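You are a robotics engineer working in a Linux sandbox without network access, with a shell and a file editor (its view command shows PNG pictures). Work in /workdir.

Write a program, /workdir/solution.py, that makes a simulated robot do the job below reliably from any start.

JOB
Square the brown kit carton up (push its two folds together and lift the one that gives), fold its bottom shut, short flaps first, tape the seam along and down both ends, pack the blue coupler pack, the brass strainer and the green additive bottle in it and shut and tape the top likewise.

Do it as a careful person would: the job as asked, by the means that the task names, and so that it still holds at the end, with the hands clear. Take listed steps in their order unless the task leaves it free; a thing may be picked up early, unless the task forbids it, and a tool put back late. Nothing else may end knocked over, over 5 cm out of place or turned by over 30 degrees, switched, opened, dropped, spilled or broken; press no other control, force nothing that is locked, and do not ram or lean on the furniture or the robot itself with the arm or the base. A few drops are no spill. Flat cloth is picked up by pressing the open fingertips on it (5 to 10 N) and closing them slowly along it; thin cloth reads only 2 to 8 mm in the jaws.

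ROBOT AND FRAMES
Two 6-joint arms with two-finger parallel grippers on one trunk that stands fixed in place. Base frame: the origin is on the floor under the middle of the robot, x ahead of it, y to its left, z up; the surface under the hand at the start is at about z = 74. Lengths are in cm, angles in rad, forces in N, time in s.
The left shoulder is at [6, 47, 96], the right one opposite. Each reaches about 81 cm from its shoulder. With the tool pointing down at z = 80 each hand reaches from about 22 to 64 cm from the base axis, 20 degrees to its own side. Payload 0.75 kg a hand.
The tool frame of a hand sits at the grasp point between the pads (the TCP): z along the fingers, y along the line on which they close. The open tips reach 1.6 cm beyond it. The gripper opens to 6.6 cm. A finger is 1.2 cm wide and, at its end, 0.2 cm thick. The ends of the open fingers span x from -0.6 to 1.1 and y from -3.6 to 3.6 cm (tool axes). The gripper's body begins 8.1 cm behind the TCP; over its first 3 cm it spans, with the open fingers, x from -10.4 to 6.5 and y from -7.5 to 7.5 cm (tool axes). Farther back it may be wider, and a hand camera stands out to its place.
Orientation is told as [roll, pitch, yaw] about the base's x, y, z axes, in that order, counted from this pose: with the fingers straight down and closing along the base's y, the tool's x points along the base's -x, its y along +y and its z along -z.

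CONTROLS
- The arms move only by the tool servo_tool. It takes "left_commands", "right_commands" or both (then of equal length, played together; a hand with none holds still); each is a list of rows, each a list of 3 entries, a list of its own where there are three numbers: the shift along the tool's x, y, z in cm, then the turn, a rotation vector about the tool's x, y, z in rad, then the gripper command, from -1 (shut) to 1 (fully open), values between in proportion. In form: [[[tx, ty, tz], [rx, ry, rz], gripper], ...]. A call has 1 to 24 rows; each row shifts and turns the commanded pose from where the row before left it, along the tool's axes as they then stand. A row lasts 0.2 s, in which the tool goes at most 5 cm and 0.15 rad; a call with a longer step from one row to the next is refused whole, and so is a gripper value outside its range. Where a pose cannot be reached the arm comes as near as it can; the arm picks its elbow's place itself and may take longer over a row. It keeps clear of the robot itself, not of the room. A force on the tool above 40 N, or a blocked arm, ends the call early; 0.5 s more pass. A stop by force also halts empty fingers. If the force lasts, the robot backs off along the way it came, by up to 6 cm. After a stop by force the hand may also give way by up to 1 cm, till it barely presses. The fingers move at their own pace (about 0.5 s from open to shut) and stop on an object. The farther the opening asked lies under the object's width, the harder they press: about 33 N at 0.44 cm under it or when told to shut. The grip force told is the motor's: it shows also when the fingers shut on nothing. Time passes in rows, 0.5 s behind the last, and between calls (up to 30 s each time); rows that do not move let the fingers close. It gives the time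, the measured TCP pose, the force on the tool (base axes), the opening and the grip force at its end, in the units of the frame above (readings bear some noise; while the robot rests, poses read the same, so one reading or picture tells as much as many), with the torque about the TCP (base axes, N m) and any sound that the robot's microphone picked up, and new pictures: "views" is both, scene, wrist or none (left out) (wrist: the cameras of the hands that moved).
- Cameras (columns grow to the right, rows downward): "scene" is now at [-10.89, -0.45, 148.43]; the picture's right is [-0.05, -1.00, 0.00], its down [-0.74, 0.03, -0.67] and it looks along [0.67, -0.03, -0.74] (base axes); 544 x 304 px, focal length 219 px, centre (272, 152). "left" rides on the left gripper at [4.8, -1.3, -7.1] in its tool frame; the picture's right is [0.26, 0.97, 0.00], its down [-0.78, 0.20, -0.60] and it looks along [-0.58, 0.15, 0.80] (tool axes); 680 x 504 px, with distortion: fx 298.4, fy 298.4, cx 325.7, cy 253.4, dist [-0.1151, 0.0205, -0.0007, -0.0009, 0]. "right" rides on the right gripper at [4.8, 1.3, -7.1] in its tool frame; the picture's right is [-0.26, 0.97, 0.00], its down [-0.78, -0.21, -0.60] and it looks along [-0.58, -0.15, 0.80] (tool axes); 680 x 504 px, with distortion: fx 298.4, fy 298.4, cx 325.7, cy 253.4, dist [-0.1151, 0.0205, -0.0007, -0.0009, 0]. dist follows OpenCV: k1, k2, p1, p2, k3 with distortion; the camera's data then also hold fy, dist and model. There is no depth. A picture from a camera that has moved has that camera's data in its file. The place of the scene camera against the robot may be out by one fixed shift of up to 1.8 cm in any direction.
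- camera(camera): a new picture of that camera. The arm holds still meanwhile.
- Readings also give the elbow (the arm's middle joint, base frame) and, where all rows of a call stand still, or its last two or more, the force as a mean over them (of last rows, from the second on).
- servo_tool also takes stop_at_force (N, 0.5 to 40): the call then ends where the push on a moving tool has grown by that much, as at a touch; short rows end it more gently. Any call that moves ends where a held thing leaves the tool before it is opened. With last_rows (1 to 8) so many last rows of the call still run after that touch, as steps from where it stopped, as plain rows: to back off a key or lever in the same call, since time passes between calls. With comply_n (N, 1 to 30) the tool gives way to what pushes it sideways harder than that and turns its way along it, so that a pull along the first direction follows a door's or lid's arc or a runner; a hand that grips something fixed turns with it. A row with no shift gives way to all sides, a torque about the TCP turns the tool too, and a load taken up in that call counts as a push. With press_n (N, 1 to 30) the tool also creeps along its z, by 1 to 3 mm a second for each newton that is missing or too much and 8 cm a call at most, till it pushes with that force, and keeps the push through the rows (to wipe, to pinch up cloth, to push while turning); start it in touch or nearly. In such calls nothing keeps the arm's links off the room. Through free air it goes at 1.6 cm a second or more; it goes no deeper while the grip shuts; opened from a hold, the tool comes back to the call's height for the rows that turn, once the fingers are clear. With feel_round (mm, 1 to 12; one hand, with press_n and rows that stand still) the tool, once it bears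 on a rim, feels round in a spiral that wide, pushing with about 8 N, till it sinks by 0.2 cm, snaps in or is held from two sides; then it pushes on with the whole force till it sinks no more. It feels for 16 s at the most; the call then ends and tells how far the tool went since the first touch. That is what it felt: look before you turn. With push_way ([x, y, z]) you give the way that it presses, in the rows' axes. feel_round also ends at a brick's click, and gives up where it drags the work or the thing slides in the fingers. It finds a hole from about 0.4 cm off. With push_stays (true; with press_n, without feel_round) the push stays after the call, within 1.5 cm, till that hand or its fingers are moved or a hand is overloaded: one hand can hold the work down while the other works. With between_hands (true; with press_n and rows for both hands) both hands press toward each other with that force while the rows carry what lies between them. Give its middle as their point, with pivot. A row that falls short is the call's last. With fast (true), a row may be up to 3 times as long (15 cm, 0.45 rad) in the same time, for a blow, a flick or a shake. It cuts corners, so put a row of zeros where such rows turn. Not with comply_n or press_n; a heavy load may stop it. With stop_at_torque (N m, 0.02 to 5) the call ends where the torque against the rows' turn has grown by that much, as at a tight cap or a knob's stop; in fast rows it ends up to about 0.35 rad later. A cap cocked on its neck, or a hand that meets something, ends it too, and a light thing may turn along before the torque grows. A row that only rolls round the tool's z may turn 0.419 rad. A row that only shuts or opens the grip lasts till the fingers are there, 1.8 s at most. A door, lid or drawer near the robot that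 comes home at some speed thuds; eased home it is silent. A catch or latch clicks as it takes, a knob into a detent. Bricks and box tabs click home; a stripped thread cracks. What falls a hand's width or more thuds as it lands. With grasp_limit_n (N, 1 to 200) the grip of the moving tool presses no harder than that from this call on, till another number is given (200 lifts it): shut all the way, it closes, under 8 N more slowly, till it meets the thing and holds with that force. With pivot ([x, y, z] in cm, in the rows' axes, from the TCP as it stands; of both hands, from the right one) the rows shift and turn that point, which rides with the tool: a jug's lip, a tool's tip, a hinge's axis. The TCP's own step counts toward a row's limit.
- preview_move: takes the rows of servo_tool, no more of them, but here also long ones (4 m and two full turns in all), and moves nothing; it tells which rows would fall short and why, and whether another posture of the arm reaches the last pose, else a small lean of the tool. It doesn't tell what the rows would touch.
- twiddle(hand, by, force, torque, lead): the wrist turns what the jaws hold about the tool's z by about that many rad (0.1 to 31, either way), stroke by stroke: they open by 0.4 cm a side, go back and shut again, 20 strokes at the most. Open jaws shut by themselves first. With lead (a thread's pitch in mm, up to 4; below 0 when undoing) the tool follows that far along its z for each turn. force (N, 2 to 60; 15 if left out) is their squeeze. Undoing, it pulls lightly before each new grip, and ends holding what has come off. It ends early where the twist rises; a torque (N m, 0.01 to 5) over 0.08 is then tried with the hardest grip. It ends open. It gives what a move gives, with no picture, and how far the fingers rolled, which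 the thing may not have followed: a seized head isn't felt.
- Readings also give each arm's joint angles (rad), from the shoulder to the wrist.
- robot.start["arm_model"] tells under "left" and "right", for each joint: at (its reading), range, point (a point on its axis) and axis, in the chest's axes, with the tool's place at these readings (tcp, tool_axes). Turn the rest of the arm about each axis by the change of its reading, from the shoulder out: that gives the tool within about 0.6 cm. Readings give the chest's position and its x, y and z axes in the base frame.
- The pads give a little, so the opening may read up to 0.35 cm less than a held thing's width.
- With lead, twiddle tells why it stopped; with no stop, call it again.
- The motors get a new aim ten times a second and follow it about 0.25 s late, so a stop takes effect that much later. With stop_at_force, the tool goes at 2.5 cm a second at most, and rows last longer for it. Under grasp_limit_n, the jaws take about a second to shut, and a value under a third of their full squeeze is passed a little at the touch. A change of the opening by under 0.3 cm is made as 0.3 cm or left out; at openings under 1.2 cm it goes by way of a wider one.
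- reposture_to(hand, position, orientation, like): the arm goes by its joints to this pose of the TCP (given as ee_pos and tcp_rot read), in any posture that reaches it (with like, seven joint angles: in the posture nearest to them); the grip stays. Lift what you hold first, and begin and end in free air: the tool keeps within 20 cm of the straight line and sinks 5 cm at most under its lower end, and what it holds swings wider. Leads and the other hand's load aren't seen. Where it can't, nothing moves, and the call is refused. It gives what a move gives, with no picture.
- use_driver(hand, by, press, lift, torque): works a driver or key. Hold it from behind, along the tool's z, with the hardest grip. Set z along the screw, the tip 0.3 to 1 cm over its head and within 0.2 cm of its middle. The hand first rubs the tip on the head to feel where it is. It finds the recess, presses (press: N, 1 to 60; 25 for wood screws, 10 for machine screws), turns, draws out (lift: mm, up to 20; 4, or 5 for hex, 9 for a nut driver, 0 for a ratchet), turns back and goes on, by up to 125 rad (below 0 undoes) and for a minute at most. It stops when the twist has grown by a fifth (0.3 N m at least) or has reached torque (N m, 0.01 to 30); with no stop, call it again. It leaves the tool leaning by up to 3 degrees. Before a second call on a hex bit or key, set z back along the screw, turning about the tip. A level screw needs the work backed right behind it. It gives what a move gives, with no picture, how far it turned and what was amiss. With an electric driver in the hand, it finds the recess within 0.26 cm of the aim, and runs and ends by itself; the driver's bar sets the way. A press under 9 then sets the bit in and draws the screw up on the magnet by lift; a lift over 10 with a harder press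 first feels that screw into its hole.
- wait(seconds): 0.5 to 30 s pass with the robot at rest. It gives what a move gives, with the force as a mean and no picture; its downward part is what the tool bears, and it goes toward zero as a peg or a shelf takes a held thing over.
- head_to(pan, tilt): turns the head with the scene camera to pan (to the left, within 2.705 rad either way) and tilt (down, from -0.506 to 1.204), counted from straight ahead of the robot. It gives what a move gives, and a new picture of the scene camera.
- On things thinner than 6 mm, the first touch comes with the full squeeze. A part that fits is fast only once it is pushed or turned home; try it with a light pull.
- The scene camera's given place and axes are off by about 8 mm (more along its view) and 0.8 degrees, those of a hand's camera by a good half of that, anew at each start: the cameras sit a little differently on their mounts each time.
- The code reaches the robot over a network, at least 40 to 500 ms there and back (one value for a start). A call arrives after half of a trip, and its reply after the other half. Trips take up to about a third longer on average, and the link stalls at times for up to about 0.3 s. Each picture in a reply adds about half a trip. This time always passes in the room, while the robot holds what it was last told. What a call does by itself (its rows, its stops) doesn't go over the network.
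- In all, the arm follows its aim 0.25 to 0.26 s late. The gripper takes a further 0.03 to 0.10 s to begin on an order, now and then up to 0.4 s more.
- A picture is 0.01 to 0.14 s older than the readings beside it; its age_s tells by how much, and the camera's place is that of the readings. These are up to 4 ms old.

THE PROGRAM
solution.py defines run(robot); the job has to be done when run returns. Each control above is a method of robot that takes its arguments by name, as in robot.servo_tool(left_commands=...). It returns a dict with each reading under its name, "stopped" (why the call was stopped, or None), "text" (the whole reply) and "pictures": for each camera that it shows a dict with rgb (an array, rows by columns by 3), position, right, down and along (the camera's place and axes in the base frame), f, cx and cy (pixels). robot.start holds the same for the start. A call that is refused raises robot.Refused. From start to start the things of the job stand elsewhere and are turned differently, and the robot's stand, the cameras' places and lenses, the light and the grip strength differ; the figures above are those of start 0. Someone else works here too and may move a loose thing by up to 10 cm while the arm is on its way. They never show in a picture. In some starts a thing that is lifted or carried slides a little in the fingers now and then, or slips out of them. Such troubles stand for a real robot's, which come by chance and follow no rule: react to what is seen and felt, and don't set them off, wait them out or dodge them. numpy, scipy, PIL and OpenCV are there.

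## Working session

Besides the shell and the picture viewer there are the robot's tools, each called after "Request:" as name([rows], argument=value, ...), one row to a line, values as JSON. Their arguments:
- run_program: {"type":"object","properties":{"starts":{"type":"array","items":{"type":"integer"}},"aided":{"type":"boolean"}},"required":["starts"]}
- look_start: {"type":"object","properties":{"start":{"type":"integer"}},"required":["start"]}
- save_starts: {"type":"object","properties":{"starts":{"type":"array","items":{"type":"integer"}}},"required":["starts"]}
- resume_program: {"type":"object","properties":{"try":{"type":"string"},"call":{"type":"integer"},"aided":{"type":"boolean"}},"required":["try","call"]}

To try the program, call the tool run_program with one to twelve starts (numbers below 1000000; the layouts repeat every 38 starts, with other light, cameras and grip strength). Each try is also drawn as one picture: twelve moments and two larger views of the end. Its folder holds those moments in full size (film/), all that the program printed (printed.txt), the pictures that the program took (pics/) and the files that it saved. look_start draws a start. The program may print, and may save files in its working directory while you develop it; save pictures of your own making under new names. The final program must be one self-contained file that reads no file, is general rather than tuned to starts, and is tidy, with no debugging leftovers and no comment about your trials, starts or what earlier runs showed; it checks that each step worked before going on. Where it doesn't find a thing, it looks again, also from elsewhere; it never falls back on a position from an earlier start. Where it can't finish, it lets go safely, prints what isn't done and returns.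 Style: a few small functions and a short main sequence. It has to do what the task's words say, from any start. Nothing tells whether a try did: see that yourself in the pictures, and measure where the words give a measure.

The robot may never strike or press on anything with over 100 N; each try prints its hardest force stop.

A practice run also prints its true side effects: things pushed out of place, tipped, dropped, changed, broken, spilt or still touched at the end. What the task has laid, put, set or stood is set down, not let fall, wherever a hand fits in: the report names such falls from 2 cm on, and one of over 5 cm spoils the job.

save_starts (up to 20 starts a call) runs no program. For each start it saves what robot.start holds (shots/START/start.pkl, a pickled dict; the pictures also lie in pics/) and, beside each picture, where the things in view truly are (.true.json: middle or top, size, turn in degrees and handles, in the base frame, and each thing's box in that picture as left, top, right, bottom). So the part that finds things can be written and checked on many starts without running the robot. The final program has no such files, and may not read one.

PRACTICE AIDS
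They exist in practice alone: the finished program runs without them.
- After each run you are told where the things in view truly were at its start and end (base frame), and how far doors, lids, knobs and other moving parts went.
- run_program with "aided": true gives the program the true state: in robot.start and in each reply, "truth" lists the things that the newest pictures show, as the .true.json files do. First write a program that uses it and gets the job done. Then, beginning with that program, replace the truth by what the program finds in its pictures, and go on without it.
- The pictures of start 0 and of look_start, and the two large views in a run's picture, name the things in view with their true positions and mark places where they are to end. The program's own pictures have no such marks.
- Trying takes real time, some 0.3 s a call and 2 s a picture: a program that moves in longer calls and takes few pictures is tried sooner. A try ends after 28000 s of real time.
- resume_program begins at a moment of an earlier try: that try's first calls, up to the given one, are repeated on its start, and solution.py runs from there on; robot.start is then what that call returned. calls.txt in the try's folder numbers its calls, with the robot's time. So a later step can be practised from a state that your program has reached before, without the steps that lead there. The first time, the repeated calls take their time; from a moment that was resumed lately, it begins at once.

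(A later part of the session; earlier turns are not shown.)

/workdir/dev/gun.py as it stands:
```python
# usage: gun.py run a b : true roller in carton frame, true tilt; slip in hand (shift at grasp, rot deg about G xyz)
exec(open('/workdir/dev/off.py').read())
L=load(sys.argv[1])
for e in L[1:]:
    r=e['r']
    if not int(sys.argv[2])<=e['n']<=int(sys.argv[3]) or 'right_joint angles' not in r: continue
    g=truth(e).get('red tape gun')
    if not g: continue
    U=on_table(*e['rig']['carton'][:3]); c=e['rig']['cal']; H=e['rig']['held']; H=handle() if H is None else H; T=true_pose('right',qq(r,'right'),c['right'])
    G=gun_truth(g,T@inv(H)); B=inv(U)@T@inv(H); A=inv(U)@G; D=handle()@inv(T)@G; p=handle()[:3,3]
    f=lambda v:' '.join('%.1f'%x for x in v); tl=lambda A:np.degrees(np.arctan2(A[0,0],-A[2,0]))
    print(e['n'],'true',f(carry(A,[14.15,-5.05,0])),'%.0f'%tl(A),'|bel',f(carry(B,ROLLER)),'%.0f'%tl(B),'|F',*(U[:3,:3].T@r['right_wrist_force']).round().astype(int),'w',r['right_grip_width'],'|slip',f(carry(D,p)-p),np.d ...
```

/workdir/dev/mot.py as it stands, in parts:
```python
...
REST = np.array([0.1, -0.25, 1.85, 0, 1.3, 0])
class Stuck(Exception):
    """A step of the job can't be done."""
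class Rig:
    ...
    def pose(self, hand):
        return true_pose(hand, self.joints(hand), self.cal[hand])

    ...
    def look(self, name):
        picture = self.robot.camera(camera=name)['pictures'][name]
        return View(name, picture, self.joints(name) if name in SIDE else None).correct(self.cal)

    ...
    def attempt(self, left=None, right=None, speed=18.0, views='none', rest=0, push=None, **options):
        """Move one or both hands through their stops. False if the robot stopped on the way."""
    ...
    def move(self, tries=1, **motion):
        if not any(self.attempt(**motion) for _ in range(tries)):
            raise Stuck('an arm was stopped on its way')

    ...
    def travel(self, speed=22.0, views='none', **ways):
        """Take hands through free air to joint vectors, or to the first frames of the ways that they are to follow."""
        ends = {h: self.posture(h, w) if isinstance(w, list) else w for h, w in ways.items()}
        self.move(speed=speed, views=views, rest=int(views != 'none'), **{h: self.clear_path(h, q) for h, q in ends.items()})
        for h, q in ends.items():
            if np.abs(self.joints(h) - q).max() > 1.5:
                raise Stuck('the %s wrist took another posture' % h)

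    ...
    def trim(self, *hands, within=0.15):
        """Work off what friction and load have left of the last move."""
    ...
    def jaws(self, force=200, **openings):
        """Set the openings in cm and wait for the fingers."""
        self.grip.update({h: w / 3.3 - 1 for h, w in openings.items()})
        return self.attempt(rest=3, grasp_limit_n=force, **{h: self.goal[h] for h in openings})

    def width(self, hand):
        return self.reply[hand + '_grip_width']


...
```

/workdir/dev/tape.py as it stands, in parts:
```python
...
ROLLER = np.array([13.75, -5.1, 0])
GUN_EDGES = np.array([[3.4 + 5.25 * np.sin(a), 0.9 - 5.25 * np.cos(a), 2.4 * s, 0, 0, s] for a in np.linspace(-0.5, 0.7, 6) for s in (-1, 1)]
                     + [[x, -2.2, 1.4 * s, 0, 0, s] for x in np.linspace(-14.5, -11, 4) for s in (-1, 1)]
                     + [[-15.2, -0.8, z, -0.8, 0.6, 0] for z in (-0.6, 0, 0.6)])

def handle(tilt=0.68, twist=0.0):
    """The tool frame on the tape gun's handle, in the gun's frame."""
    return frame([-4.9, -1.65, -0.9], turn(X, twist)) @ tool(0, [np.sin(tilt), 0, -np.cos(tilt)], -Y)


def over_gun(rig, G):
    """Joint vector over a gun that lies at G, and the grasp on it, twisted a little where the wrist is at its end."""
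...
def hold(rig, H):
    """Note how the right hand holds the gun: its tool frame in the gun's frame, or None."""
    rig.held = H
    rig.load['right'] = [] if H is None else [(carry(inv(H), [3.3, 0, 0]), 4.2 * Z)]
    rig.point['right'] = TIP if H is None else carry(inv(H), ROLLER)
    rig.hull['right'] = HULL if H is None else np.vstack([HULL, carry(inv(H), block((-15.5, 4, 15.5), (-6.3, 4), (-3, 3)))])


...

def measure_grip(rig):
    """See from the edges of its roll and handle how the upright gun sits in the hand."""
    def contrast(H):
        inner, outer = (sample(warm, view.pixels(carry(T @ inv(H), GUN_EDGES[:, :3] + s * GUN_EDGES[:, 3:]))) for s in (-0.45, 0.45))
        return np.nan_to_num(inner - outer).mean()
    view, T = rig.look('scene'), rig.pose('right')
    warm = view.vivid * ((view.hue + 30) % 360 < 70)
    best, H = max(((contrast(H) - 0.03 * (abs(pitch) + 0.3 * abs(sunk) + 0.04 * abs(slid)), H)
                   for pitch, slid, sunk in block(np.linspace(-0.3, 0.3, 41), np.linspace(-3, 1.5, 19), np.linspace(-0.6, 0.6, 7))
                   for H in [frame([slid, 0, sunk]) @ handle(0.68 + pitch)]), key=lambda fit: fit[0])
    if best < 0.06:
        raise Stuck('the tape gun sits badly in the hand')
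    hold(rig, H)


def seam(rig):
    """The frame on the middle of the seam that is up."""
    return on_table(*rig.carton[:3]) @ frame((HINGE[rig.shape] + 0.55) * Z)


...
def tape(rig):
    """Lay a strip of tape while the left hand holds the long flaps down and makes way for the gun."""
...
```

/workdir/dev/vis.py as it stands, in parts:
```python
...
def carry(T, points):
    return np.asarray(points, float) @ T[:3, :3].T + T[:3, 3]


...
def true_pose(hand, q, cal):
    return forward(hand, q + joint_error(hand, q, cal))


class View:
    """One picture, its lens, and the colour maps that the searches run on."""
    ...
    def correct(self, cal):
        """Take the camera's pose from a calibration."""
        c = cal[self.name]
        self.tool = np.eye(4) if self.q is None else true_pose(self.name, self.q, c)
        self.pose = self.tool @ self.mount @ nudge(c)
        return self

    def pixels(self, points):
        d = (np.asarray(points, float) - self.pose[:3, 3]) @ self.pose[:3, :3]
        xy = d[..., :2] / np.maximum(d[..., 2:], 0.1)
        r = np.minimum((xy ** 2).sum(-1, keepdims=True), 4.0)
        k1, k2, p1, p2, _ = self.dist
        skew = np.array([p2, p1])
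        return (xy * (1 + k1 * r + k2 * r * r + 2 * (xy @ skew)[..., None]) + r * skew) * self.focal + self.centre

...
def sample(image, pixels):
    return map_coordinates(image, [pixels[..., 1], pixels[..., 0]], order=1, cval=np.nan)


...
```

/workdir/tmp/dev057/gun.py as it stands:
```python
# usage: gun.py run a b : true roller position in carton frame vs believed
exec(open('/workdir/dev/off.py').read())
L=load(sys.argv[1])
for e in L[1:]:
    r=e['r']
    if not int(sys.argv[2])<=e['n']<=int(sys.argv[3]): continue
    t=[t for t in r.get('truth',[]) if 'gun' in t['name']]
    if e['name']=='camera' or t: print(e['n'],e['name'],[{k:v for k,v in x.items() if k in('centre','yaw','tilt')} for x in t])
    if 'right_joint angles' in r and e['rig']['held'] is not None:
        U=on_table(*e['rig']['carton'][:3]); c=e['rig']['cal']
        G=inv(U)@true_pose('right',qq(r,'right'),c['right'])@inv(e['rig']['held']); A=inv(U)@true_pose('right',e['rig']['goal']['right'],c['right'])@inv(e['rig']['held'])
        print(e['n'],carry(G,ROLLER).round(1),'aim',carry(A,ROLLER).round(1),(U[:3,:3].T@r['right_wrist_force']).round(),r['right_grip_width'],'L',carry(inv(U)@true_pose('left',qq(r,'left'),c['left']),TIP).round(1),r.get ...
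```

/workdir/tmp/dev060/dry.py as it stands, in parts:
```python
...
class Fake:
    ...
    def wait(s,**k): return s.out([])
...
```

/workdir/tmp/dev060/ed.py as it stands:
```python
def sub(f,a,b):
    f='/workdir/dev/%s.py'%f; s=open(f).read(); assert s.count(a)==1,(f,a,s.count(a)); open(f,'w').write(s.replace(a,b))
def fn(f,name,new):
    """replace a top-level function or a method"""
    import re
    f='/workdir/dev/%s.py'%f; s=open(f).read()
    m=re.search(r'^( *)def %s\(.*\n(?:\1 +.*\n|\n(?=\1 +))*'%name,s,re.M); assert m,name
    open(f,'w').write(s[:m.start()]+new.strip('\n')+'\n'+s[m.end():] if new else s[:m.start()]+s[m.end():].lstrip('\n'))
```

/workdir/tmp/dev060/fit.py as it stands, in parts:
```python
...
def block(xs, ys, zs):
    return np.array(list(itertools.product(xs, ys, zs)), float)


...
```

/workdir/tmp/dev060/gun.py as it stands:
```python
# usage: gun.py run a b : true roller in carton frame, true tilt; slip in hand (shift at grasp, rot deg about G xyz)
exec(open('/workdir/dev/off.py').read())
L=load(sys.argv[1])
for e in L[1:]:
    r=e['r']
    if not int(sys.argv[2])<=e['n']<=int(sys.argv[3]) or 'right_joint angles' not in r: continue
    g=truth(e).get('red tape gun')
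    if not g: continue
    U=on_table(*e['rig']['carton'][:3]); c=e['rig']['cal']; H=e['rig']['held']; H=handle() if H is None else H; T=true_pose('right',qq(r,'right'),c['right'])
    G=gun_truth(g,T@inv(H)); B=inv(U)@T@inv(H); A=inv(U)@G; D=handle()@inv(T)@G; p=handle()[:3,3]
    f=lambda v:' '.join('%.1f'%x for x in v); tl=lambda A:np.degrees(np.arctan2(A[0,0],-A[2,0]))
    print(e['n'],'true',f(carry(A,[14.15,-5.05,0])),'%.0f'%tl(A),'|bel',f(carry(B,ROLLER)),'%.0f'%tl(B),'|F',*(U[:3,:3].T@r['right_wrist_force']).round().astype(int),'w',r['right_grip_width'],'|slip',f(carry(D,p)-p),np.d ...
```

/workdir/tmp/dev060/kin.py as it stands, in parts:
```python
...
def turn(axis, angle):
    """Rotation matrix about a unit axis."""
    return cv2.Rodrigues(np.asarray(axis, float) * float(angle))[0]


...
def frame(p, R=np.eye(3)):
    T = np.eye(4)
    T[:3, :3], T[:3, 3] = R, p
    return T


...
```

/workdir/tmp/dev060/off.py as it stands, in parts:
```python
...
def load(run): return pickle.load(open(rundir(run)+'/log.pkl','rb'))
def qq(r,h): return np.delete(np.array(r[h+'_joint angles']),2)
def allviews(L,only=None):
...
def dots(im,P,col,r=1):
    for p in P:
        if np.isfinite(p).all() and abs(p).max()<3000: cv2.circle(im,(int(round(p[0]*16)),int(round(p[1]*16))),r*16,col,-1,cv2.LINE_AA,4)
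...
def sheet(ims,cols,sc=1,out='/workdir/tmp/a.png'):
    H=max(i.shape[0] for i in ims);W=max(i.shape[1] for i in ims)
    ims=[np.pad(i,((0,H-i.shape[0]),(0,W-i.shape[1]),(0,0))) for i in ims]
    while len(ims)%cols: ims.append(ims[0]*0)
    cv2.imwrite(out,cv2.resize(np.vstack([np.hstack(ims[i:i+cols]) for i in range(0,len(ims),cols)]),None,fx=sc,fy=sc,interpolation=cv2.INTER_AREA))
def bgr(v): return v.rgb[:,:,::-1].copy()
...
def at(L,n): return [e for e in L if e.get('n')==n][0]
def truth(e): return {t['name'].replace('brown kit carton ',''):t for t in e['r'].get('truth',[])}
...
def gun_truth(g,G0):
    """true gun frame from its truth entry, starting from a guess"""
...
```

Request:
run_program(starts=[103,94], aided=true)

```text
start 103: the program ran to its end; ended at 732 s after 356 calls; force stops 0; side effects: none; picture: runs/065_start103/film.png
truly, at the start (base frame, cm): brown kit carton middle [45.8, -8.3, 74.2], turned -76.0 degrees; blue coupler pack middle [63.1, 10.0, 75.7], turned 70.0 degrees; brown kit carton inside top [41.0, -9.5, 81.8], turned -76.0 degrees; brass strainer middle [28.5, 5.8, 75.2], turned -111.0 degrees; green additive bottle middle [43.1, 16.0, 77.9], turned 71.0 degrees; brown kit carton front bottom flap middle [36.7, -10.6, 74.2], turned to 0.0 degrees (shut 90.0, open 0.0); brown kit carton left bottom flap middle [36.2, -7.1, 74.8], turned to 0.0 degrees (shut 90.0, open 0.0); brown kit carton left wall middle [45.0, -4.9, 74.8], turned to 2.0 degrees (shut 90.0, open 0.0); brown kit carton back bottom flap middle [40.4, -25.1, 75.1], turned to 0.0 degrees (shut 90.0, open 0.0); brown kit carton back wall middle [49.5, -22.8, 75.1], turned to 178.0 degrees (shut 90.0, open 0.0); brown kit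 carton left top flap middle [53.7, -2.7, 74.8], turned to 0.0 degrees (shut 90.0, open 0.0); brown kit carton front top flap middle [54.9, -6.0, 74.2], turned to 0.0 degrees (shut 90.0, open 0.0); brown kit carton back top flap middle [58.6, -20.5, 75.1], turned to 0.0 degrees (shut 90.0, open 0.0)
truly, at the end (base frame, cm): brown kit carton middle [32.6, 1.4, 87.1], turned -28.0 degrees; blue coupler pack middle [56.2, 36.4, 75.7], turned 91.0 degrees; brown kit carton inside top [36.2, 8.1, 92.1], turned -28.0 degrees; brass strainer middle [35.6, 36.7, 75.2], turned 169.0 degrees; green additive bottle middle [45.0, 36.4, 77.9], turned 0.0 degrees; red tape gun middle [28.7, 45.0, 78.1], turned -94.0 degrees; brown kit carton back wall middle [40.3, 14.7, 87.1], turned to 91.9 degrees (shut 90.0, open 0.0); brown kit carton back bottom flap middle [38.5, 11.3, 92.7], turned to 90.5 degrees (shut 90.0, open 0.0); brown kit carton left bottom flap middle [29.9, 11.4, 92.0], turned to 94.4 degrees (shut 90.0, open 0.0); brown kit carton left wall middle [26.6, 13.3, 87.1], turned to 88.1 degrees (shut 90.0, open 0.0); brown kit carton back top flap middle [40.2, 14.6, 77.8], turned to 0.5 degrees (shut 90.0, open 0.0); brown kit carton front bottom flap middle [34.4, 4.7, 92.7], turned to 90.4 degrees (shut 90.0, open 0.0); brown kit carton left top flap middle [26.7, 13.3, 78.2], turned to 1.5 degrees (shut 90.0, open 0.0)
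truly, parts that move: brown kit carton front bottom flap turns from 90 (shut) to 0 (open) degrees: 0 at the start, 0 to 90.5 on the way, 90.4 at the end; brown kit carton left bottom flap turns from 90 (shut) to 0 (open) degrees: 0 at the start, 0 to 167.4 on the way, 94.4 at the end; brown kit carton left wall turns from 90 (shut) to 0 (open) degrees: 2 at the start, 2 to 135 on the way, 88.1 at the end; brown kit carton back bottom flap turns from 90 (shut) to 0 (open) degrees: 0 at the start, 0 to 90.6 on the way, 90.5 at the end; brown kit carton back wall turns from 90 (shut) to 0 (open) degrees: 178 at the start, 45 to 178 on the way, 91.9 at the end; brown kit carton left top flap turns from 90 (shut) to 0 (open) degrees: 0 at the start, 0 to 1.5 on the way, 1.5 at the end; brown kit carton front top flap turns from 90 (shut) to 0 (open) degrees: 0 at the start, -0.2 to 5.6 on the way, 0.1 at the end; brown kit carton back top flap turns from 90 (shut) to 0 (open) degrees: 0 at the start, -1.5 to 2.1 on the way, 0.5 at the end
[1@10] [2@63] [3@97] [4@114]   STOP 123 row 2 (left hand): the held thing left the tool
  STOP 124 ght hand): the held thing left the tool
  STOP 125 ft hand): the held thing left the tool
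  STOP 126 row 1 (left hand): the held thing left the tool
  STOP 127 ght hand): the held thing left the tool
  STOP 133 row 1 (left hand): the held thing left the tool
  STOP 179 row 3 (right hand): the arm was blocked
Trouble: an arm was stopped on its way.
  at 181 ['shut:1416', 'tape:1377', 'finish_strip:1343', 'lay:1323', 'roll:1315']
Trouble: the tape was not cut.
  at 255 ['shut:1416', 'tape:1378']
  STOP 262 row 7 (right hand): the held thing left the tool
Trouble: the tape was not cut.
  at 328 ['shut:1416', 'tape:1378']
  STOP 332 row 4 (right hand): the arm was blocked
  STOP 337 row 21 (right hand): the force on the tool changed by as much as was asked
Trouble: the tape gun is not to be seen.
  at 349 ['shut:1409', 'tidy_gun:1277']
GAVE UP
[-0.12  0.    1.72] [nan nan nan nan nan nan nan nan nan nan nan nan nan nan nan] [-0.5  nan  nan] [-0.63  0.   -3.26] [nan nan nan nan  0. nan nan nan nan nan nan  0. nan nan nan] [-0.25 -0.25 -0.25] [-0.48  0.   -0.82]

start 94: the program ran to its end; ended at 91 s after 30 calls; force stops 0; side effects: none; picture: runs/065_start94/film.png
truly, at the start (base frame, cm): brown kit carton middle [30.3, -10.6, 74.2], turned -87.0 degrees; blue coupler pack middle [61.8, 16.9, 75.7], turned -153.0 degrees; brown kit carton inside top [25.3, -10.8, 81.8], turned -87.0 degrees; brass strainer middle [35.0, 12.3, 75.2], turned 16.0 degrees; green additive bottle middle [51.4, -7.0, 77.9], turned 47.0 degrees; brown kit carton left wall middle [30.1, -7.1, 74.8], turned to 2.0 degrees (shut 90.0, open 0.0); brown kit carton back wall middle [31.1, -25.5, 75.1], turned to 178.0 degrees (shut 90.0, open 0.0); brown kit carton left bottom flap middle [21.1, -7.6, 74.8], turned to 0.0 degrees (shut 90.0, open 0.0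); brown kit carton left top flap middle [39.1, -6.6, 74.8], turned to 0.0 degrees (shut 90.0, open 0.0); brown kit carton front top flap middle [39.7, -10.0, 74.2], turned to 0.0 degrees (shut 90.0, open 0.0); brown kit carton back top flap middle [40.5, -25.0, 75.1], turned to 0.0 degrees (shut 90.0, open 0.0); brown kit carton front bottom flap middle [20.9, -11.1, 74.2], turned to 0.0 degrees (shut 90.0, open 0.0); brown kit carton back bottom flap middle [21.8, -26.1, 75.1], turned to 0.0 degrees (shut 90.0, open 0.0); leaflet middle [69.7, -12.5, 87.3], turned -80.0 degrees
truly, at the end (base frame, cm): brown kit carton middle [30.3, -10.6, 74.2], turned -87.0 degrees; blue coupler pack middle [61.8, 16.9, 75.7], turned -153.0 degrees; brown kit carton inside top [25.3, -10.8, 81.8], turned -87.0 degrees; brass strainer middle [35.0, 12.3, 75.2], turned 16.0 degrees; green additive bottle middle [51.4, -7.0, 77.9], turned 47.0 degrees; red tape gun middle [41.4, -58.8, 76.9], turned 5.0 degrees; brown kit carton right top flap middle [40.3, -28.5, 74.4], turned to -0.0 degrees (shut 90.0, open 0.0); brown kit carton back top flap middle [40.5, -25.0, 75.1], turned to 0.0 degrees (shut 90.0, open 0.0); brown kit carton right wall middle [31.3, -29.1, 74.4], turned to 2.0 degrees (shut 90.0, open 0.0); brown kit carton back wall middle [31.1, -25.5, 75.1], turned to 178.0 degrees (shut 90.0, open 0.0); brown kit carton right bottom flap middle [22.3, -29.5, 74.4], turned to -0.0 degrees (shut 90.0, open 0.0); brown kit carton left top flap middle [39.1, -6.6, 74.8], turned to 0.0 degrees (shut 90.0, open 0.0); leaflet middle [69.7, -12.5, 87.3], turned -80.0 degrees; brown kit carton left wall middle [30.1, -7.1, 74.8], turned to 2.0 degrees (shut 90.0, open 0.0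); brown kit carton back bottom flap middle [21.8, -26.1, 75.1], turned to 0.0 degrees (shut 90.0, open 0.0); brown kit carton front top flap middle [39.7, -10.0, 74.2], turned to 0.0 degrees (shut 90.0, open 0.0)
truly, parts that move: brown kit carton left wall turns from 90 (shut) to 0 (open) degrees: 2 at the start, 2 to 2 on the way, 2 at the end; brown kit carton back wall turns from 90 (shut) to 0 (open) degrees: 178 at the start, 178 to 178 on the way, 178 at the end; brown kit carton left bottom flap turns from 90 (shut) to 0 (open) degrees: 0 at the start, 0 to 0 on the way, 0 at the end; brown kit carton left top flap turns from 90 (shut) to 0 (open) degrees: 0 at the start, 0 to 0 on the way, 0 at the end; brown kit carton front top flap turns from 90 (shut) to 0 (open) degrees: 0 at the start, 0 to 0 on the way, 0 at the end; brown kit carton back top flap turns from 90 (shut) to 0 (open) degrees: 0 at the start, 0 to 0 on the way, 0 at the end; brown kit carton front bottom flap turns from 90 (shut) to 0 (open) degrees: 0 at the start, 0 to 0 on the way, 0 at the end; brown kit carton back bottom flap turns from 90 (shut) to 0 (open) degrees: 0 at the start, 0 to 0 on the way, 0 at the end
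Trouble: the flat carton was not found.
  at 30 []
```

```bash
cd /workdir; python3 dev/gun.py 65.103 154 183 | cut -c1-125; python3 - <<'E'
exec(open('/workdir/dev/off.py').read())
L=load('65.103'); ims=[]
for n,k,s in L[0]['notes']:
    if k=='measure_grip':
        v=allviews(L,[n])[0]; st=at(L,n+1)['rig']; T=true_pose('right',qq(v.reply,'right'),st['cal']['right']); G=T@inv(st['held'])
        Gt=gun_truth(v.truth['red tape gun'],G); print(n,s,carry(Gt,ROLLER)-carry(G,ROLLER),v.reply['right_grasp_force'])
        c=v.pixels(G[:3,3]); w=130; im=cv2.resize(cv2.getRectSubPix(bgr(v),(w,w),tuple(c)),(w*4,w*4),interpolation=cv2.INTER_CUBIC)
        for F,col in ((G,(0,255,255)),(Gt,(0,255,0))): dots(im,(v.pixels(carry(F,GUN_EDGES[:,:3]))-c)*4+w*2-.5,col,2)
        ims.append(im)
sheet(ims,3,.8)
E
```

```text
154 true 18.7 -5.4 24.2 -51 |bel 18.1 -6.2 24.4 -53 |F -4 -2 -6 w 2.18 |slip -0.2 -0.3 -0.6 [-1  1  0] 
155 true 16.0 1.4 21.5 -0 |bel 16.1 0.1 21.4 0 |F -5 -5 -8 w 2.18 |slip -0.5 0.0 -0.7 [1 2 0] 
156 true 15.2 1.2 13.6 -3 |bel 15.0 0.1 13.6 -3 |F 1 1 -2 w 2.18 |slip -0.5 0.0 -0.6 [-2  2  0] 
158 true 13.6 2.6 13.1 -3 |bel 13.5 0.0 13.0 -3 |F 5 6 -4 w 2.18 |slip -0.5 -0.0 -0.6 [-4  2  0] 
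159 true 12.6 3.0 13.6 -3 |bel 12.0 0.2 13.7 -5 |F 9 4 -4 w 2.18 |slip -0.5 -0.0 -0.6 [-2  2  2] 
160 true 12.5 3.0 13.6 -2 |bel 11.3 0.2 13.9 -6 |F 9 4 -4 w 2.21 |slip -0.4 -0.1 -0.7 [0 1 3] 
161 true 12.4 3.0 13.5 -1 |bel 10.4 0.2 14.1 -7 |F 8 3 -5 w 2.3 |slip -0.4 -0.1 -0.6 [-1  2  6] 
162 true 12.4 3.1 15.5 -1 |bel 10.2 0.4 16.2 -7 |F 6 -1 -7 w 2.3 |slip -0.4 -0.1 -0.6 [-1  1  7] 
163 true 12.3 3.7 17.7 -1 |bel 10.1 0.5 18.3 -7 |F 6 -2 -8 w 2.3 |slip -0.3 -0.1 -0.6 [2 2 6] 
164 true 13.3 3.3 19.3 -2 |bel 12.9 0.2 19.6 -3 |F -5 -4 -6 w 2.18 |slip -0.2 0.1 -0.6 [1 2 1] 
165 true 11.0 3.1 20.5 7 |bel 10.4 0.1 20.6 6 |F 4 5 -2 w 2.18 |slip -0.3 0.1 -0.5 [-1  2  1] 
166 true 12.4 2.3 18.3 11 |bel 11.9 -0.8 18.5 10 |F 7 4 -2 w 2.18 |slip -0.2 0.1 -0.6 [0 2 1] 
167 true 12.4 1.9 17.8 11 |bel 11.9 -1.0 18.1 10 |F 6 4 -3 w 2.18 |slip -0.2 0.1 -0.5 [-1  2  1] 
168 true 12.3 1.8 17.7 12 |bel 11.9 -1.2 18.0 11 |F 3 2 -4 w 2.18 |slip -0.3 0.1 -0.6 [0 2 1] 
169 true 12.5 1.7 17.8 19 |bel 10.0 -1.1 17.9 12 |F 10 5 -4 w 2.3 |slip -0.1 0.0 -0.6 [-1  2  7] 
170 true 12.3 1.7 17.8 19 |bel 10.0 -1.1 17.9 12 |F 9 6 -2 w 2.3 |slip -0.2 0.0 -0.5 [0 1 7] 
171 true 12.2 1.6 17.7 19 |bel 10.0 -1.3 17.8 12 |F 7 4 -4 w 2.32 |slip -0.2 -0.0 -0.6 [0 2 7] 
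172 true 12.3 0.0 17.7 25 |bel 8.3 -1.7 17.4 14 |F 13 6 -3 w 2.49 |slip -0.1 0.1 -0.5 [-6 -2 11] rip
173 true 9.0 1.0 17.3 19 |bel 5.7 -1.1 17.5 10 |F 6 4 -3 w 2.41 |slip 0.0 0.0 -0.5 [-5  0  9] 
174 true 9.2 0.9 17.4 20 |bel 5.6 -1.1 17.4 10 |F 5 4 -4 w 2.41 |slip -0.1 0.1 -0.5 [-4  0 10] 
175 true 7.2 -0.8 19.9 33 |bel 2.5 -0.9 18.9 20 |F 12 7 -2 w 2.58 |slip 0.1 0.1 -0.3 [-9 -5 13] 
176 true 7.4 -0.8 19.9 34 |bel 2.4 -1.0 18.8 20 |F 11 6 -3 w 2.58 |slip -0.0 0.2 -0.3 [-9 -5 13] 
177 true 7.5 -1.0 20.0 34 |bel 2.5 -1.0 18.9 20 |F 11 7 0 w 2.58 |slip 0.1 0.1 -0.3 [-10  -6  13] 
178 true 6.0 -2.6 20.7 47 |bel 1.4 -2.4 18.4 34 |F 23 -2 -10 w 2.58 |slip 0.1 0.3 -0.3 [-9 -5 13] 
179 true 5.8 -2.8 20.6 49 |bel 1.6 -2.5 18.5 36 |F -2 -1 3 w 2.55 |slip 0.2 0.1 -0.3 [-9 -5 12] 
180 true 5.8 -2.7 20.5 48 |bel 1.6 -2.3 18.5 36 |F -2 0 1 w 2.55 |slip 0.2 0.1 -0.3 [-9 -6 12] 
181 true 5.9 -2.8 20.5 48 |bel 1.8 -2.4 18.6 36 |F 1 -2 -1 w 2.52 |slip 0.3 0.2 -0.3 [-9 -6 12] 
182 true 5.8 -2.6 20.4 48 |bel 1.8 -2.5 18.6 36 |F 2 -2 -2 w 2.49 |slip 0.2 0.3 -0.4 [-7 -5 11] 
183 true 5.9 -2.7 20.4 48 |bel 2.0 -2.6 18.6 36 |F 1 -1 -2 w 2.49 |slip 0.2 0.1 -0.3 [-7 -5 11] 
157 [-0.12  0.    1.72] [1.28 2.51 0.35] 33.0
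226 [-0.63  0.   -3.26] [ 0.12  0.27 -0.18] 33.3
301 [-0.48  0.   -0.82] [ 0.1   0.2  -0.07] 33.2
```

View /workdir/tmp/a.png

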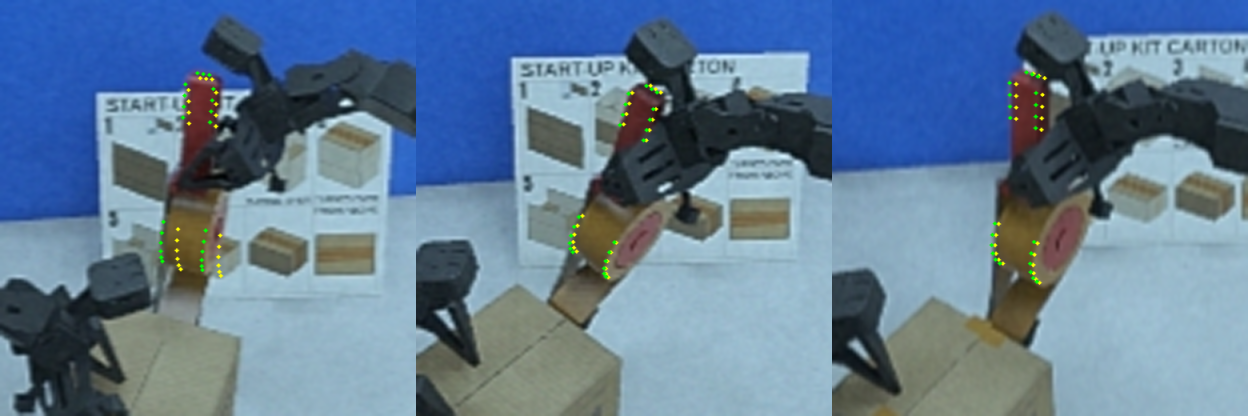

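```bash
cd /workdir; (python3 dev/gun.py 65.103 184 188; python3 dev/gun.py 65.103 227 240;  python3 dev/gun.py 65.103 255 263; python3 dev/gun.py 65.103 302 337) | cut -c1-112 | sed 's/|slip.*\[/[/'; python3 - <<'E'
exec(open('/workdir/dev/off.py').read())
L=load('65.103')
for n in L[0]['notes']:
    if n[1]=='locate' and n[0]>114 and float(n[2].split()[1])>.7: print(n[0],n[2][8:42],end=' ; ')
E
```

```text
184 true 16.7 -0.8 20.1 37 |bel 16.1 0.6 20.3 37 |F -1 -1 -2 w 2.18 [ -2 -10   0] snap
185 true 32.5 -29.1 22.0 31 |bel 31.9 -27.9 22.1 30 |F -4 0 -6 w 2.18 [ -2 -10   0] 
186 true 24.3 -22.7 23.0 -73 |bel 25.8 -23.5 22.3 -54 |F 0 0 -3 w 2.18 [ -2 -10   0] 
187 true 40.0 -45.1 17.0 113 |bel 39.6 -46.1 15.1 106 |F 1 0 -2 w 2.18 [  1 -10   1] 
188 true 41.3 -44.4 6.8 101 |bel 40.6 -45.5 5.1 94 |F -1 0 -2 w 2.18 [-2 -9  1] 
227 true 13.4 0.7 13.3 -3 |bel 13.4 0.2 13.9 -3 |F 0 -5 -5 w 2.18 [-1 11  0] 
228 true 12.4 0.5 13.7 -2 |bel 11.9 0.1 14.4 -4 |F 5 0 -7 w 2.18 [ 0 11  2] rip
229 true 12.2 0.7 15.9 -2 |bel 11.8 -0.0 16.5 -4 |F 5 0 -7 w 2.18 [ 2 11  1] rip
230 true 12.3 0.8 17.8 -2 |bel 11.7 0.1 18.6 -4 |F 5 -3 -7 w 2.18 [ 2 11  2] rip
231 true 13.1 0.7 18.3 -2 |bel 12.6 0.1 19.1 -3 |F 0 -4 -6 w 2.18 [ 1 11  2] 
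232 true 10.7 0.5 21.0 7 |bel 10.1 0.1 21.7 6 |F 1 -6 -6 w 2.18 [-1 11  1] 
233 true 12.2 0.0 18.1 11 |bel 11.6 -0.5 18.7 10 |F 3 -1 -4 w 2.18 [ 0 11  1] rip
234 true 12.3 0.1 18.3 18 |bel 10.1 -0.5 18.7 12 |F 9 -7 -7 w 2.3 [ 2 11  6] rip
235 true 11.5 -0.3 19.5 22 |bel 8.4 0.1 19.7 14 |F 11 -4 -4 w 2.44 [-5  9  9] rip
236 true 4.1 -0.2 18.2 8 |bel 4.0 -0.5 19.0 9 |F 1 -4 -5 w 2.18 [ 1 10 -1] 
237 true 4.1 -0.2 18.2 8 |bel 4.0 -0.5 19.0 9 |F 1 -3 -6 w 2.18 [ 1 10 -1] 
238 true 3.1 0.2 19.5 23 |bel 1.1 0.2 20.0 19 |F 10 -5 -3 w 2.27 [ 0 10  5] 
239 true 3.2 0.4 19.5 24 |bel 1.1 0.2 20.0 18 |F 7 -1 2 w 2.27 [ 0 10  5] 
240 true 3.3 -0.1 19.4 25 |bel 0.9 0.4 19.7 19 |F 5 2 6 w 2.3 [-2  9  6] 
255 true -5.1 -0.2 20.1 39 |bel -9.2 1.4 19.7 29 |F -4 5 11 w 2.44 [-9  5 10] 
256 true -5.1 -0.2 20.1 39 |bel -9.1 1.4 19.6 30 |F -4 4 11 w 2.44 [-9  5 10] 
257 true -5.6 -0.1 20.1 38 |bel -8.9 1.6 20.0 30 |F 4 -3 -3 w 2.35 [-7  5  7] 
258 true -6.7 -1.5 20.2 30 |bel -8.9 0.1 20.8 26 |F 0 0 -4 w 2.24 [-5  6  4] 
259 true 17.8 -20.1 20.9 26 |bel 16.7 -18.4 22.1 25 |F -2 3 -3 w 2.18 [-2  5  0] snap
260 true 20.2 -9.1 19.1 -70 |bel 22.0 -9.9 18.8 -68 |F 0 0 -2 w 2.18 [-1  8  2] 
261 true 62.2 -25.8 12.1 94 |bel 61.6 -27.9 10.6 90 |F -1 0 -3 w 2.18 [-2  8  2] 
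262 true 63.2 -24.3 2.9 90 |bel 63.6 -26.8 5.5 83 |F 1 0 0 w 0.0 [3 6 8] 
263 true 63.2 -24.3 2.9 90 |bel 63.5 -26.8 5.5 83 |F 1 0 1 w 0.0 [3 6 8] 
302 true 13.4 0.7 13.7 -4 |bel 13.5 0.2 14.0 -3 |F 0 -5 -6 w 2.18 [ 1  2 -1] 
303 true 12.3 0.5 14.1 -2 |bel 11.7 0.3 14.8 -4 |F 5 -1 -6 w 2.21 [-2  2  2] rip
304 true 12.2 0.7 16.1 -2 |bel 11.6 0.3 16.7 -4 |F 5 0 -6 w 2.21 [-1  2  2] rip
305 true 12.2 0.8 18.2 -2 |bel 11.5 0.1 18.9 -4 |F 5 -4 -7 w 2.21 [0 3 2] rip
306 true 13.3 0.7 18.9 -2 |bel 12.9 0.2 19.5 -3 |F 0 -5 -7 w 2.18 [-2  3  1] 
307 true 10.8 0.9 21.3 8 |bel 10.2 0.2 21.8 6 |F 2 -6 -8 w 2.18 [0 3 2] 
308 true 10.9 0.9 20.0 10 |bel 10.4 0.3 20.5 9 |F 0 6 11 w 2.18 [0 3 1] rip
309 true 8.4 0.4 20.0 10 |bel 7.8 0.1 20.4 9 |F 3 -5 3 w 2.18 [-1  2  1] rip
310 true 5.0 0.5 20.0 10 |bel 4.6 0.2 20.4 9 |F 3 -6 2 w 2.18 [0 2 1] rip
311 true 4.9 0.5 20.0 10 |bel 4.6 0.3 20.5 9 |F 2 -4 2 w 2.18 [-1  2  0] rip
312 true 4.9 0.5 20.0 10 |bel 4.5 0.2 20.4 9 |F 2 -4 3 w 2.18 [-1  2  0] 
313 true -0.6 0.2 20.0 16 |bel -0.9 0.1 20.3 16 |F 5 -7 -1 w 2.18 [-2  2  0] rip
314 true -5.7 0.3 20.2 28 |bel -6.3 0.1 20.5 28 |F 6 -6 0 w 2.18 [0 2 0] rip, rip
315 true -10.2 0.2 20.4 42 |bel -11.2 0.1 20.2 40 |F 7 -5 1 w 2.21 [0 1 1] rip, rip
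316 true -11.7 0.2 20.6 42 |bel -12.5 0.2 20.7 41 |F 2 -1 -4 w 2.18 [0 1 0] 
317 true -13.3 -0.1 18.1 52 |bel -13.9 -0.0 18.3 52 |F 7 -6 -6 w 2.18 [0 1 0] 
318 true -13.2 0.7 16.3 49 |bel -12.7 -0.1 17.2 54 |F -16 6 -2 w 2.27 [ 0  4 -5] rip, snap
319 true -13.3 1.0 16.2 50 |bel -12.8 0.4 17.1 55 |F -2 -7 5 w 2.24 [ 1  3 -5] 
320 true -13.4 1.0 16.1 50 |bel -12.8 0.4 17.1 55 |F -4 -8 4 w 2.24 [ 1  3 -5] 
321 true -13.3 1.1 16.2 51 |bel -12.8 0.4 17.1 55 |F -10 -6 7 w 2.24 [ 1  3 -4] 
322 true -13.3 1.1 16.5 41 |bel -12.8 0.5 17.2 45 |F -10 0 5 w 2.24 [ 1  3 -4] 
323 true -13.6 1.1 16.5 33 |bel -12.8 0.3 17.2 38 |F -11 2 6 w 2.24 [ 1  4 -5] 
324 true -13.8 1.1 16.7 28 |bel -13.0 0.4 17.3 33 |F -13 3 8 w 2.24 [ 1  4 -4] 
325 true -13.6 1.0 16.7 27 |bel -12.8 0.3 17.3 31 |F 0 -6 -2 w 2.24 [-1  4 -4] 
326 true -13.5 1.0 16.5 39 |bel -12.7 -0.0 17.2 44 |F -4 -3 1 w 2.24 [ 0  5 -5] 
327 true -13.7 1.1 16.8 27 |bel -12.5 0.2 17.4 32 |F -2 -5 -6 w 2.27 [ 0  4 -5] 
328 true -13.8 1.0 16.9 20 |bel -12.4 0.5 17.5 25 |F -9 4 4 w 2.27 [ 1  3 -6] 
329 true -13.9 1.0 16.9 19 |bel -12.4 0.5 17.6 25 |F -9 4 3 w 2.27 [ 1  3 -6] 
330 true -13.7 1.1 16.9 19 |bel -12.4 0.5 17.6 25 |F 4 -4 -6 w 2.27 [ 1  3 -6] 
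331 true -16.4 0.4 16.3 17 |bel -15.8 0.1 16.9 20 |F -9 10 -2 w 2.21 [ 0  3 -3] 
332 true -15.1 0.2 11.3 22 |bel -15.4 -1.0 11.6 22 |F 4 -3 -6 w 2.18 [0 5 0] 
333 true -15.5 0.2 11.6 21 |bel -15.6 -1.0 11.9 22 |F 5 -5 -6 w 2.18 [ 0  5 -1] 
334 true -15.6 0.1 11.7 21 |bel -15.8 -1.2 12.1 21 |F 5 -5 -5 w 2.18 [1 5 0] 
335 true -15.6 0.1 11.7 21 |bel -15.5 -2.0 11.4 21 |F 4 -4 -6 w 2.18 [1 5 0] 
336 true -15.6 0.1 11.7 21 |bel -15.6 -1.9 11.5 21 |F 3 -3 -5 w 2.18 [1 5 0] 
337 true -15.3 0.0 2.4 22 |bel -15.3 -0.5 2.3 23 |F 1 0 1 w 2.18 [0 1 0] 
119 0.74 [40.26 -7.09] [-60.   1.   1. ; 140 0.91 [38.53 -5.35] [-26.  90.   0. ; 147 0.92 [38.48 -4.96] [-25.  90.  90. ; 153 0.91 [38.37 -4.9 ] [-25.  90.  90. ; 197 0.82 [36.23  1.49] [-49.  90.  57. ; 197 0.83 [36.33  1.43] [-49.  90.  90. ; 201 0.81 [36.34  1.43] [-49.  90.  90. ; 206 0.89 [36.33  1.39] [-49.  90.  90. ; 213 0.98 [36.32  1.43] [-49.  90.  90. ; 222 0.86 [36.16  1.71] [-49.  90.  90. ; 271 0.72 [31.76  9.72] [-39.  90.  50. ; 271 0.81 [31.78  9.73] [-40.  90.  90. ; 275 0.82 [31.76  9.76] [-40.  90.  90. ; 280 1.02 [31.83  9.7 ] [-39.  90.  90. ; 287 0.95 [31.85  9.7 ] [-39.  90.  90. ; 297 0.85 [31.81  9.9 ] [-40.  90.  90. ; 343 0.81 [37.11  7.64] [-28.  90.  47. ; 343 0.92 [37.12  7.66] [-29.  90.  90. ; 
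```

```bash
cd /workdir; cat > tmp/mg0.py <<'E'
exec(open('/workdir/dev/off.py').read())
C=[]
for d in sorted(glob.glob('runs/0[5-9]*/log.pkl')+glob.glob('runs/1*/log.pkl')):
    run=d[5:8]+'.'+d.split('start')[1].split('/')[0]
    if int(d[5:8])<58: continue
    L=load(run)
    for n,k,s in L[0].get('notes',[]):
        if k=='measure_grip':
            v=allviews(L,[n])[0]; st=at(L,n+1)['rig']; T=true_pose('right',qq(v.reply,'right'),st['cal']['right'])
            if 'red tape gun' in v.truth: C.append((run,n,at(L,n)['r']['pictures']['scene'],st['cal'],T,gun_truth(v.truth['red tape gun'],T@inv(st['held']))))
pickle.dump(C,open('tmp/mg.pkl','wb')); print(len(C))
E
python3 tmp/mg0.py; cat > tmp/mg1.py <<'E'
exec(open('/workdir/dev/off.py').read())
class R:
    load={};point={};hull={}
ims=[]
for run,n,p,cal,T,Gt in pickle.load(open('tmp/mg.pkl','rb')):
    v=View('scene',p,None).correct(cal); r=R(); r.look=lambda n:v; r.pose=lambda h:T
    t=time.time(); measure_grip(r); G=T@inv(r.held)
    print(run,n,(carry(inv(G)@Gt,ROLLER)-ROLLER).round(1),end=' | ')
    c=v.pixels(G[:3,3]); w=100; im=cv2.resize(cv2.getRectSubPix(bgr(v),(w//2,w),tuple(c)),(w*2,w*4),interpolation=cv2.INTER_CUBIC)
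    E=np.vstack([GUN_EDGES,RED_EDGES])
    for s,col in ((-1,(0,255,255)),(1,(0,255,0))): dots(im,(v.pixels(carry(G,E[:,:3]+s*.45*E[:,3:]))-c)*4+[w-.5,w*2-.5],col,1)
    ims.append(im)
print(time.time()-t); sheet(ims[-12:],6,1)
E
python3 - <<'E'
exec(open('dev/ed.py').read())
s=open('dev/tape.py').read(); a=s.index('GUN_EDGES ='); b=s.index('\n\n\ndef handle')
open('dev/tape.py','w').write(s[:a]+'''GUN_EDGES = np.array([[3.4 + 5.25 * np.sin(a), 0.9 - 5.25 * np.cos(a), -2.4, 0, 0, -1] for a in np.linspace(-0.5, 0.7, 6)])
RED_EDGES = np.array([[x, -2.2, 1.4 * s, 0, 0, s] for x in np.linspace(-14.5, -11, 4) for s in (-1, 1)]
                     + [[-15.2, -0.8, z, -0.8, 0.6, 0] for z in (-0.6, 0, 0.6)]
                     + [[3.3 + 3.5 * s * np.sin(a), 0.85 + 3.5 * s * np.cos(a), 2.45, 0, 0, s]
                        for a in np.linspace(0, 1.2, 6) for s in (-1, 1)])'''+s[b:])
fn('tape','measure_grip','''
def measure_grip(rig):
    """See from the edges of its roll, hub and handle how the upright gun sits in the hand."""
    def contrast(H, image, edges):
        inner, outer = (sample(image, view.pixels(carry(T @ inv(H), edges[:, :3] + s * edges[:, 3:]))) for s in (-0.45, 0.45))
        return np.nan_to_num(inner - outer).mean()

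    def fit(pitch, slid, sunk):
        H = frame([slid, 0, sunk]) @ handle(0.68 + pitch)
        unlikely = 0.03 * (abs(pitch) + 0.3 * abs(sunk) + 0.04 * abs(slid))
        return 0.8 * contrast(H, red, RED_EDGES) + 0.2 * contrast(H, warm, GUN_EDGES) - unlikely, H
    view, T = rig.look('scene'), rig.pose('right')
    red, warm = (view.vivid * ((view.hue + 30) % 360 < span) for span in (47, 75))
    best, H = max(itertools.starmap(fit, block(np.linspace(-0.4, 0.4, 55), np.linspace(-3, 1.5, 19), np.linspace(-0.8, 0.8, 9))),
                  key=lambda found: found[0])
    if best < 0.06:
        raise Stuck('the tape gun sits badly in the hand')
    hold(rig, H)
''')
E
sed -i 's/    if best < 0.06:/    print("%.2f"%best,end=" ")#DBG\n&/' dev/tape.py; python3 tmp/mg1.py; sed -i '/#DBG/d' dev/tape.py;  python3 dev/gun.py 65.103 216 263 | sed 's/true.*|slip//' | tr '\n' ';' | tr -s ' '
```

```text
17
0.15 058.2 145 [-0.2  0.8 -0.4] | 0.18 058.3 159 [-0.4 -0.4 -0.7] | 0.18 058.3 342 [-0.1 -0.3 -0.2] | 0.18 058.3 397 [ 0.1 -0.2 -0.8] | 0.22 058.7 146 [-1.1  0.5 -0.9] | 0.16 058.7 302 [-0.3  0.5 -0.4] | 0.15 061.2 143 [-0.1  0.8 -1.1] | 0.18 061.2 213 [-0.2  0.7 -0.4] | 0.20 061.2 291 [-0.3  0.8 -0.7] | 0.18 061.2 453 [0.2 0.8 0.2] | 0.18 061.2 526 [ 0.   0.8 -1.1] | 0.13 062.2 143 [-0.3  0.8  0.3] | 0.20 063.2 145 [-0.3  0.7  0. ] | 0.22 063.2 309 [ 0.   0.7 -1.3] | 0.21 065.103 157 [-0.5  0.1 -0.8] | 0.27 065.103 226 [ 0.2 -0.1 -0.5] | 0.31 065.103 301 [-0.2 -0.  -0.2] | 1.997774600982666
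216 0.1 0.0 0.1 [0 0 0] ;217 0.2 -0.2 0.1 [0 0 0] ;218 0.4 -0.1 0.1 [0 0 0] ;219 0.3 -0.3 0.1 [0 0 0] ;220 0.3 0.1 0.0 [ 0 0 -1] ;221 0.5 0.1 0.1 [ 0 10 1] ;223 -0.1 -0.4 -0.2 [ 0 11 1] ;224 -0.2 -0.0 -0.3 [-1 11 0] ;225 -0.4 -0.1 -0.3 [-4 10 0] ;227 -0.4 -0.1 -0.4 [-1 11 0] ;228 -0.4 -0.1 -0.3 [ 0 11 2] rip;229 -0.5 -0.1 -0.4 [ 2 11 1] rip;230 -0.3 -0.0 -0.3 [ 2 11 2] rip;231 -0.3 -0.1 -0.3 [ 1 11 2] ;232 -0.3 0.0 -0.3 [-1 11 1] ;233 -0.4 0.1 -0.3 [ 0 11 1] rip;234 -0.4 -0.1 -0.3 [ 2 11 6] rip;235 -0.3 -0.0 -0.2 [-5 9 9] rip;236 -0.1 0.1 -0.2 [ 1 10 -1] ;237 -0.1 0.1 -0.2 [ 1 10 -1] ;238 -0.0 0.1 -0.2 [ 0 10 5] ;239 -0.1 0.1 -0.2 [ 0 10 5] ;240 -0.1 0.0 -0.1 [-2 9 6] ;241 0.1 0.1 -0.1 [-6 8 9] ;242 0.1 0.2 -0.1 [-6 8 9] snap;243 0.4 0.2 0.1 [-2 9 2] ;244 0.4 0.2 0.1 [-1 9 2] rip;245 0.5 0.2 0.0 [-1 9 2] ;246 0.3 0.2 0.1 [-2 9 3] ;247 0.4 0.2 0.1 [-2 9 2] ;248 0.5 0.2 0.0 [-5 7 9] ;249 0.4 0.1 0.1 [-7 6 9] ;250 0.3 0.3 -0.0 [-8 6 10] ;251 0.4 0.2 -0.0 [-8 6 10] ;252 0.3 0.3 0.0 [-8 6 10] ;253 0.3 0.2 0.1 [-9 6 10] ;254 0.2 0.2 0.1 [-9 5 10] ;255 0.3 0.1 0.0 [-9 5 10] ;256 0.2 0.2 0.0 [-9 5 10] ;257 0.2 0.2 0.0 [-7 5 7] ;258 0.3 0.2 0.0 [-5 6 4] ;259 0.5 0.2 -0.0 [-2 5 0] snap;260 0.8 -0.4 0.3 [-1 8 2] ;261 1.2 0.2 0.5 [-2 8 2] ;262 0.3 -0.8 -3.9 [3 6 8] ;263 0.3 -0.8 -3.9 [3 6 8] ;
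```

View /workdir/tmp/a.png

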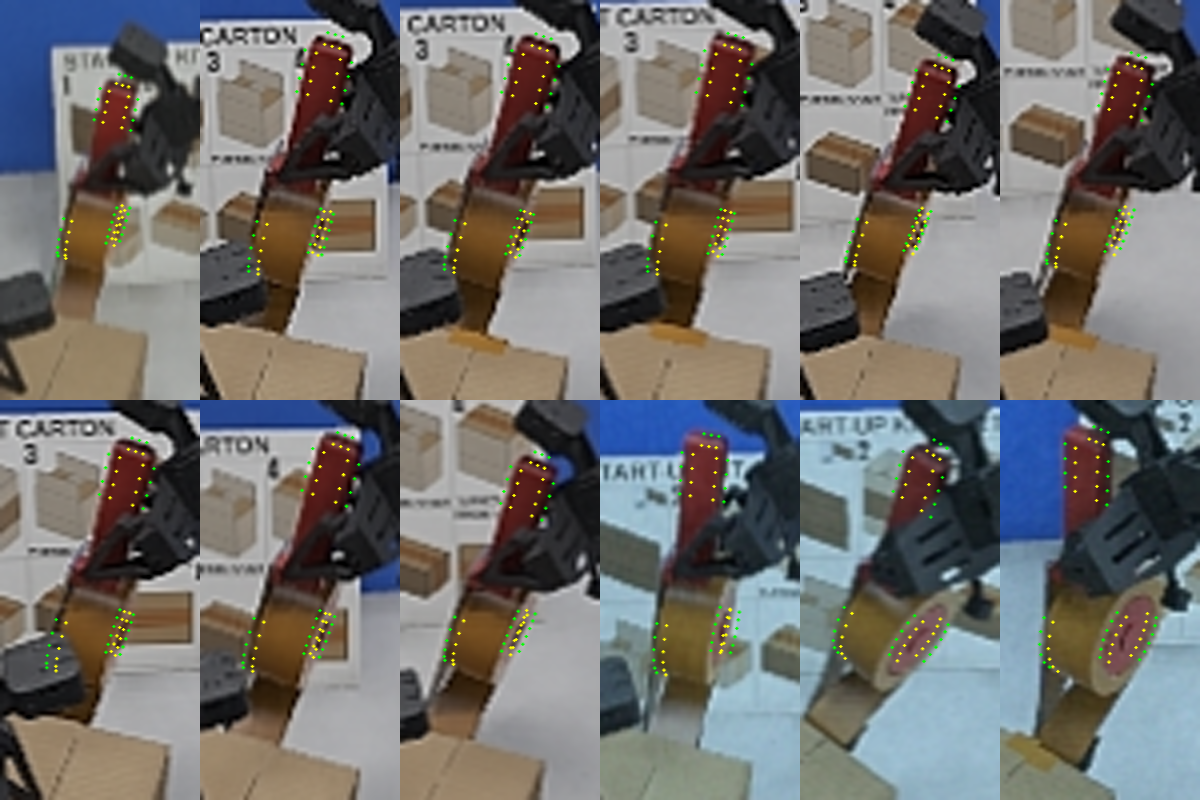

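```bash
cd /workdir; cat > dev/e26.py <<'E'
def main(rig,spy):
    def say(tag):
        g=spy.truth['red tape gun']; T=rig.pose('right'); c=np.array(g['centre']); t=np.radians(g['tilt'])
        G=frame(c+[.5,0,0],turn(Z,np.radians(g['yaw']))@turn(Y,t*np.sign(g['handles'][0][2]-c[2]))); H=inv(G)@T
        print(tag,H[[0,2],3].round(2),'%.0f'%np.degrees(np.arctan2(H[0,2],-H[2,2])),rig.width('right'),rig.reply.get('heard',''),end=' ; ')
    rig.grip['right']=1; rig.travel(right=REST); rig.travel(right=over_gun(rig,rig.home)[0],views='wrist')
    for x,z,tilt in ((-4.9,-.9,.68),(-5.7,-.9,.68),(-4.9,-1.3,.68),(-4.9,-.4,.68),(-3.7,-.9,.68)):
        g=spy.truth['red tape gun']; G=frame(np.add(g['centre'],[.2,0,0]),turn(Z,np.radians(g['yaw'])))
        grasp=frame(G[:3,:3]@[x+4.9,0,z+.9])@over_gun(rig,G)[1]
        rig.move(speed=8,rest=1,right=grasp); rig.trim('right'); rig.jaws(right=0); hold(rig,handle()); print('\n',x,z,end=': '); say('g')
        rig.move(speed=6,right=frame(5.5*Z)@grasp); say('up')
        for k in range(4): rig.reply=spy.wait(seconds=8); say('')
        rig.attempt(speed=6,rest=1,right=grasp); hold(rig,None); rig.jaws(right=6.6); rig.move(speed=6,right=frame(5.5*Z)@grasp,views='wrist')
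E
NODRY=1 ./mk -r 58.2 107 e26
```

```text
resume runs/058_start2 107
```

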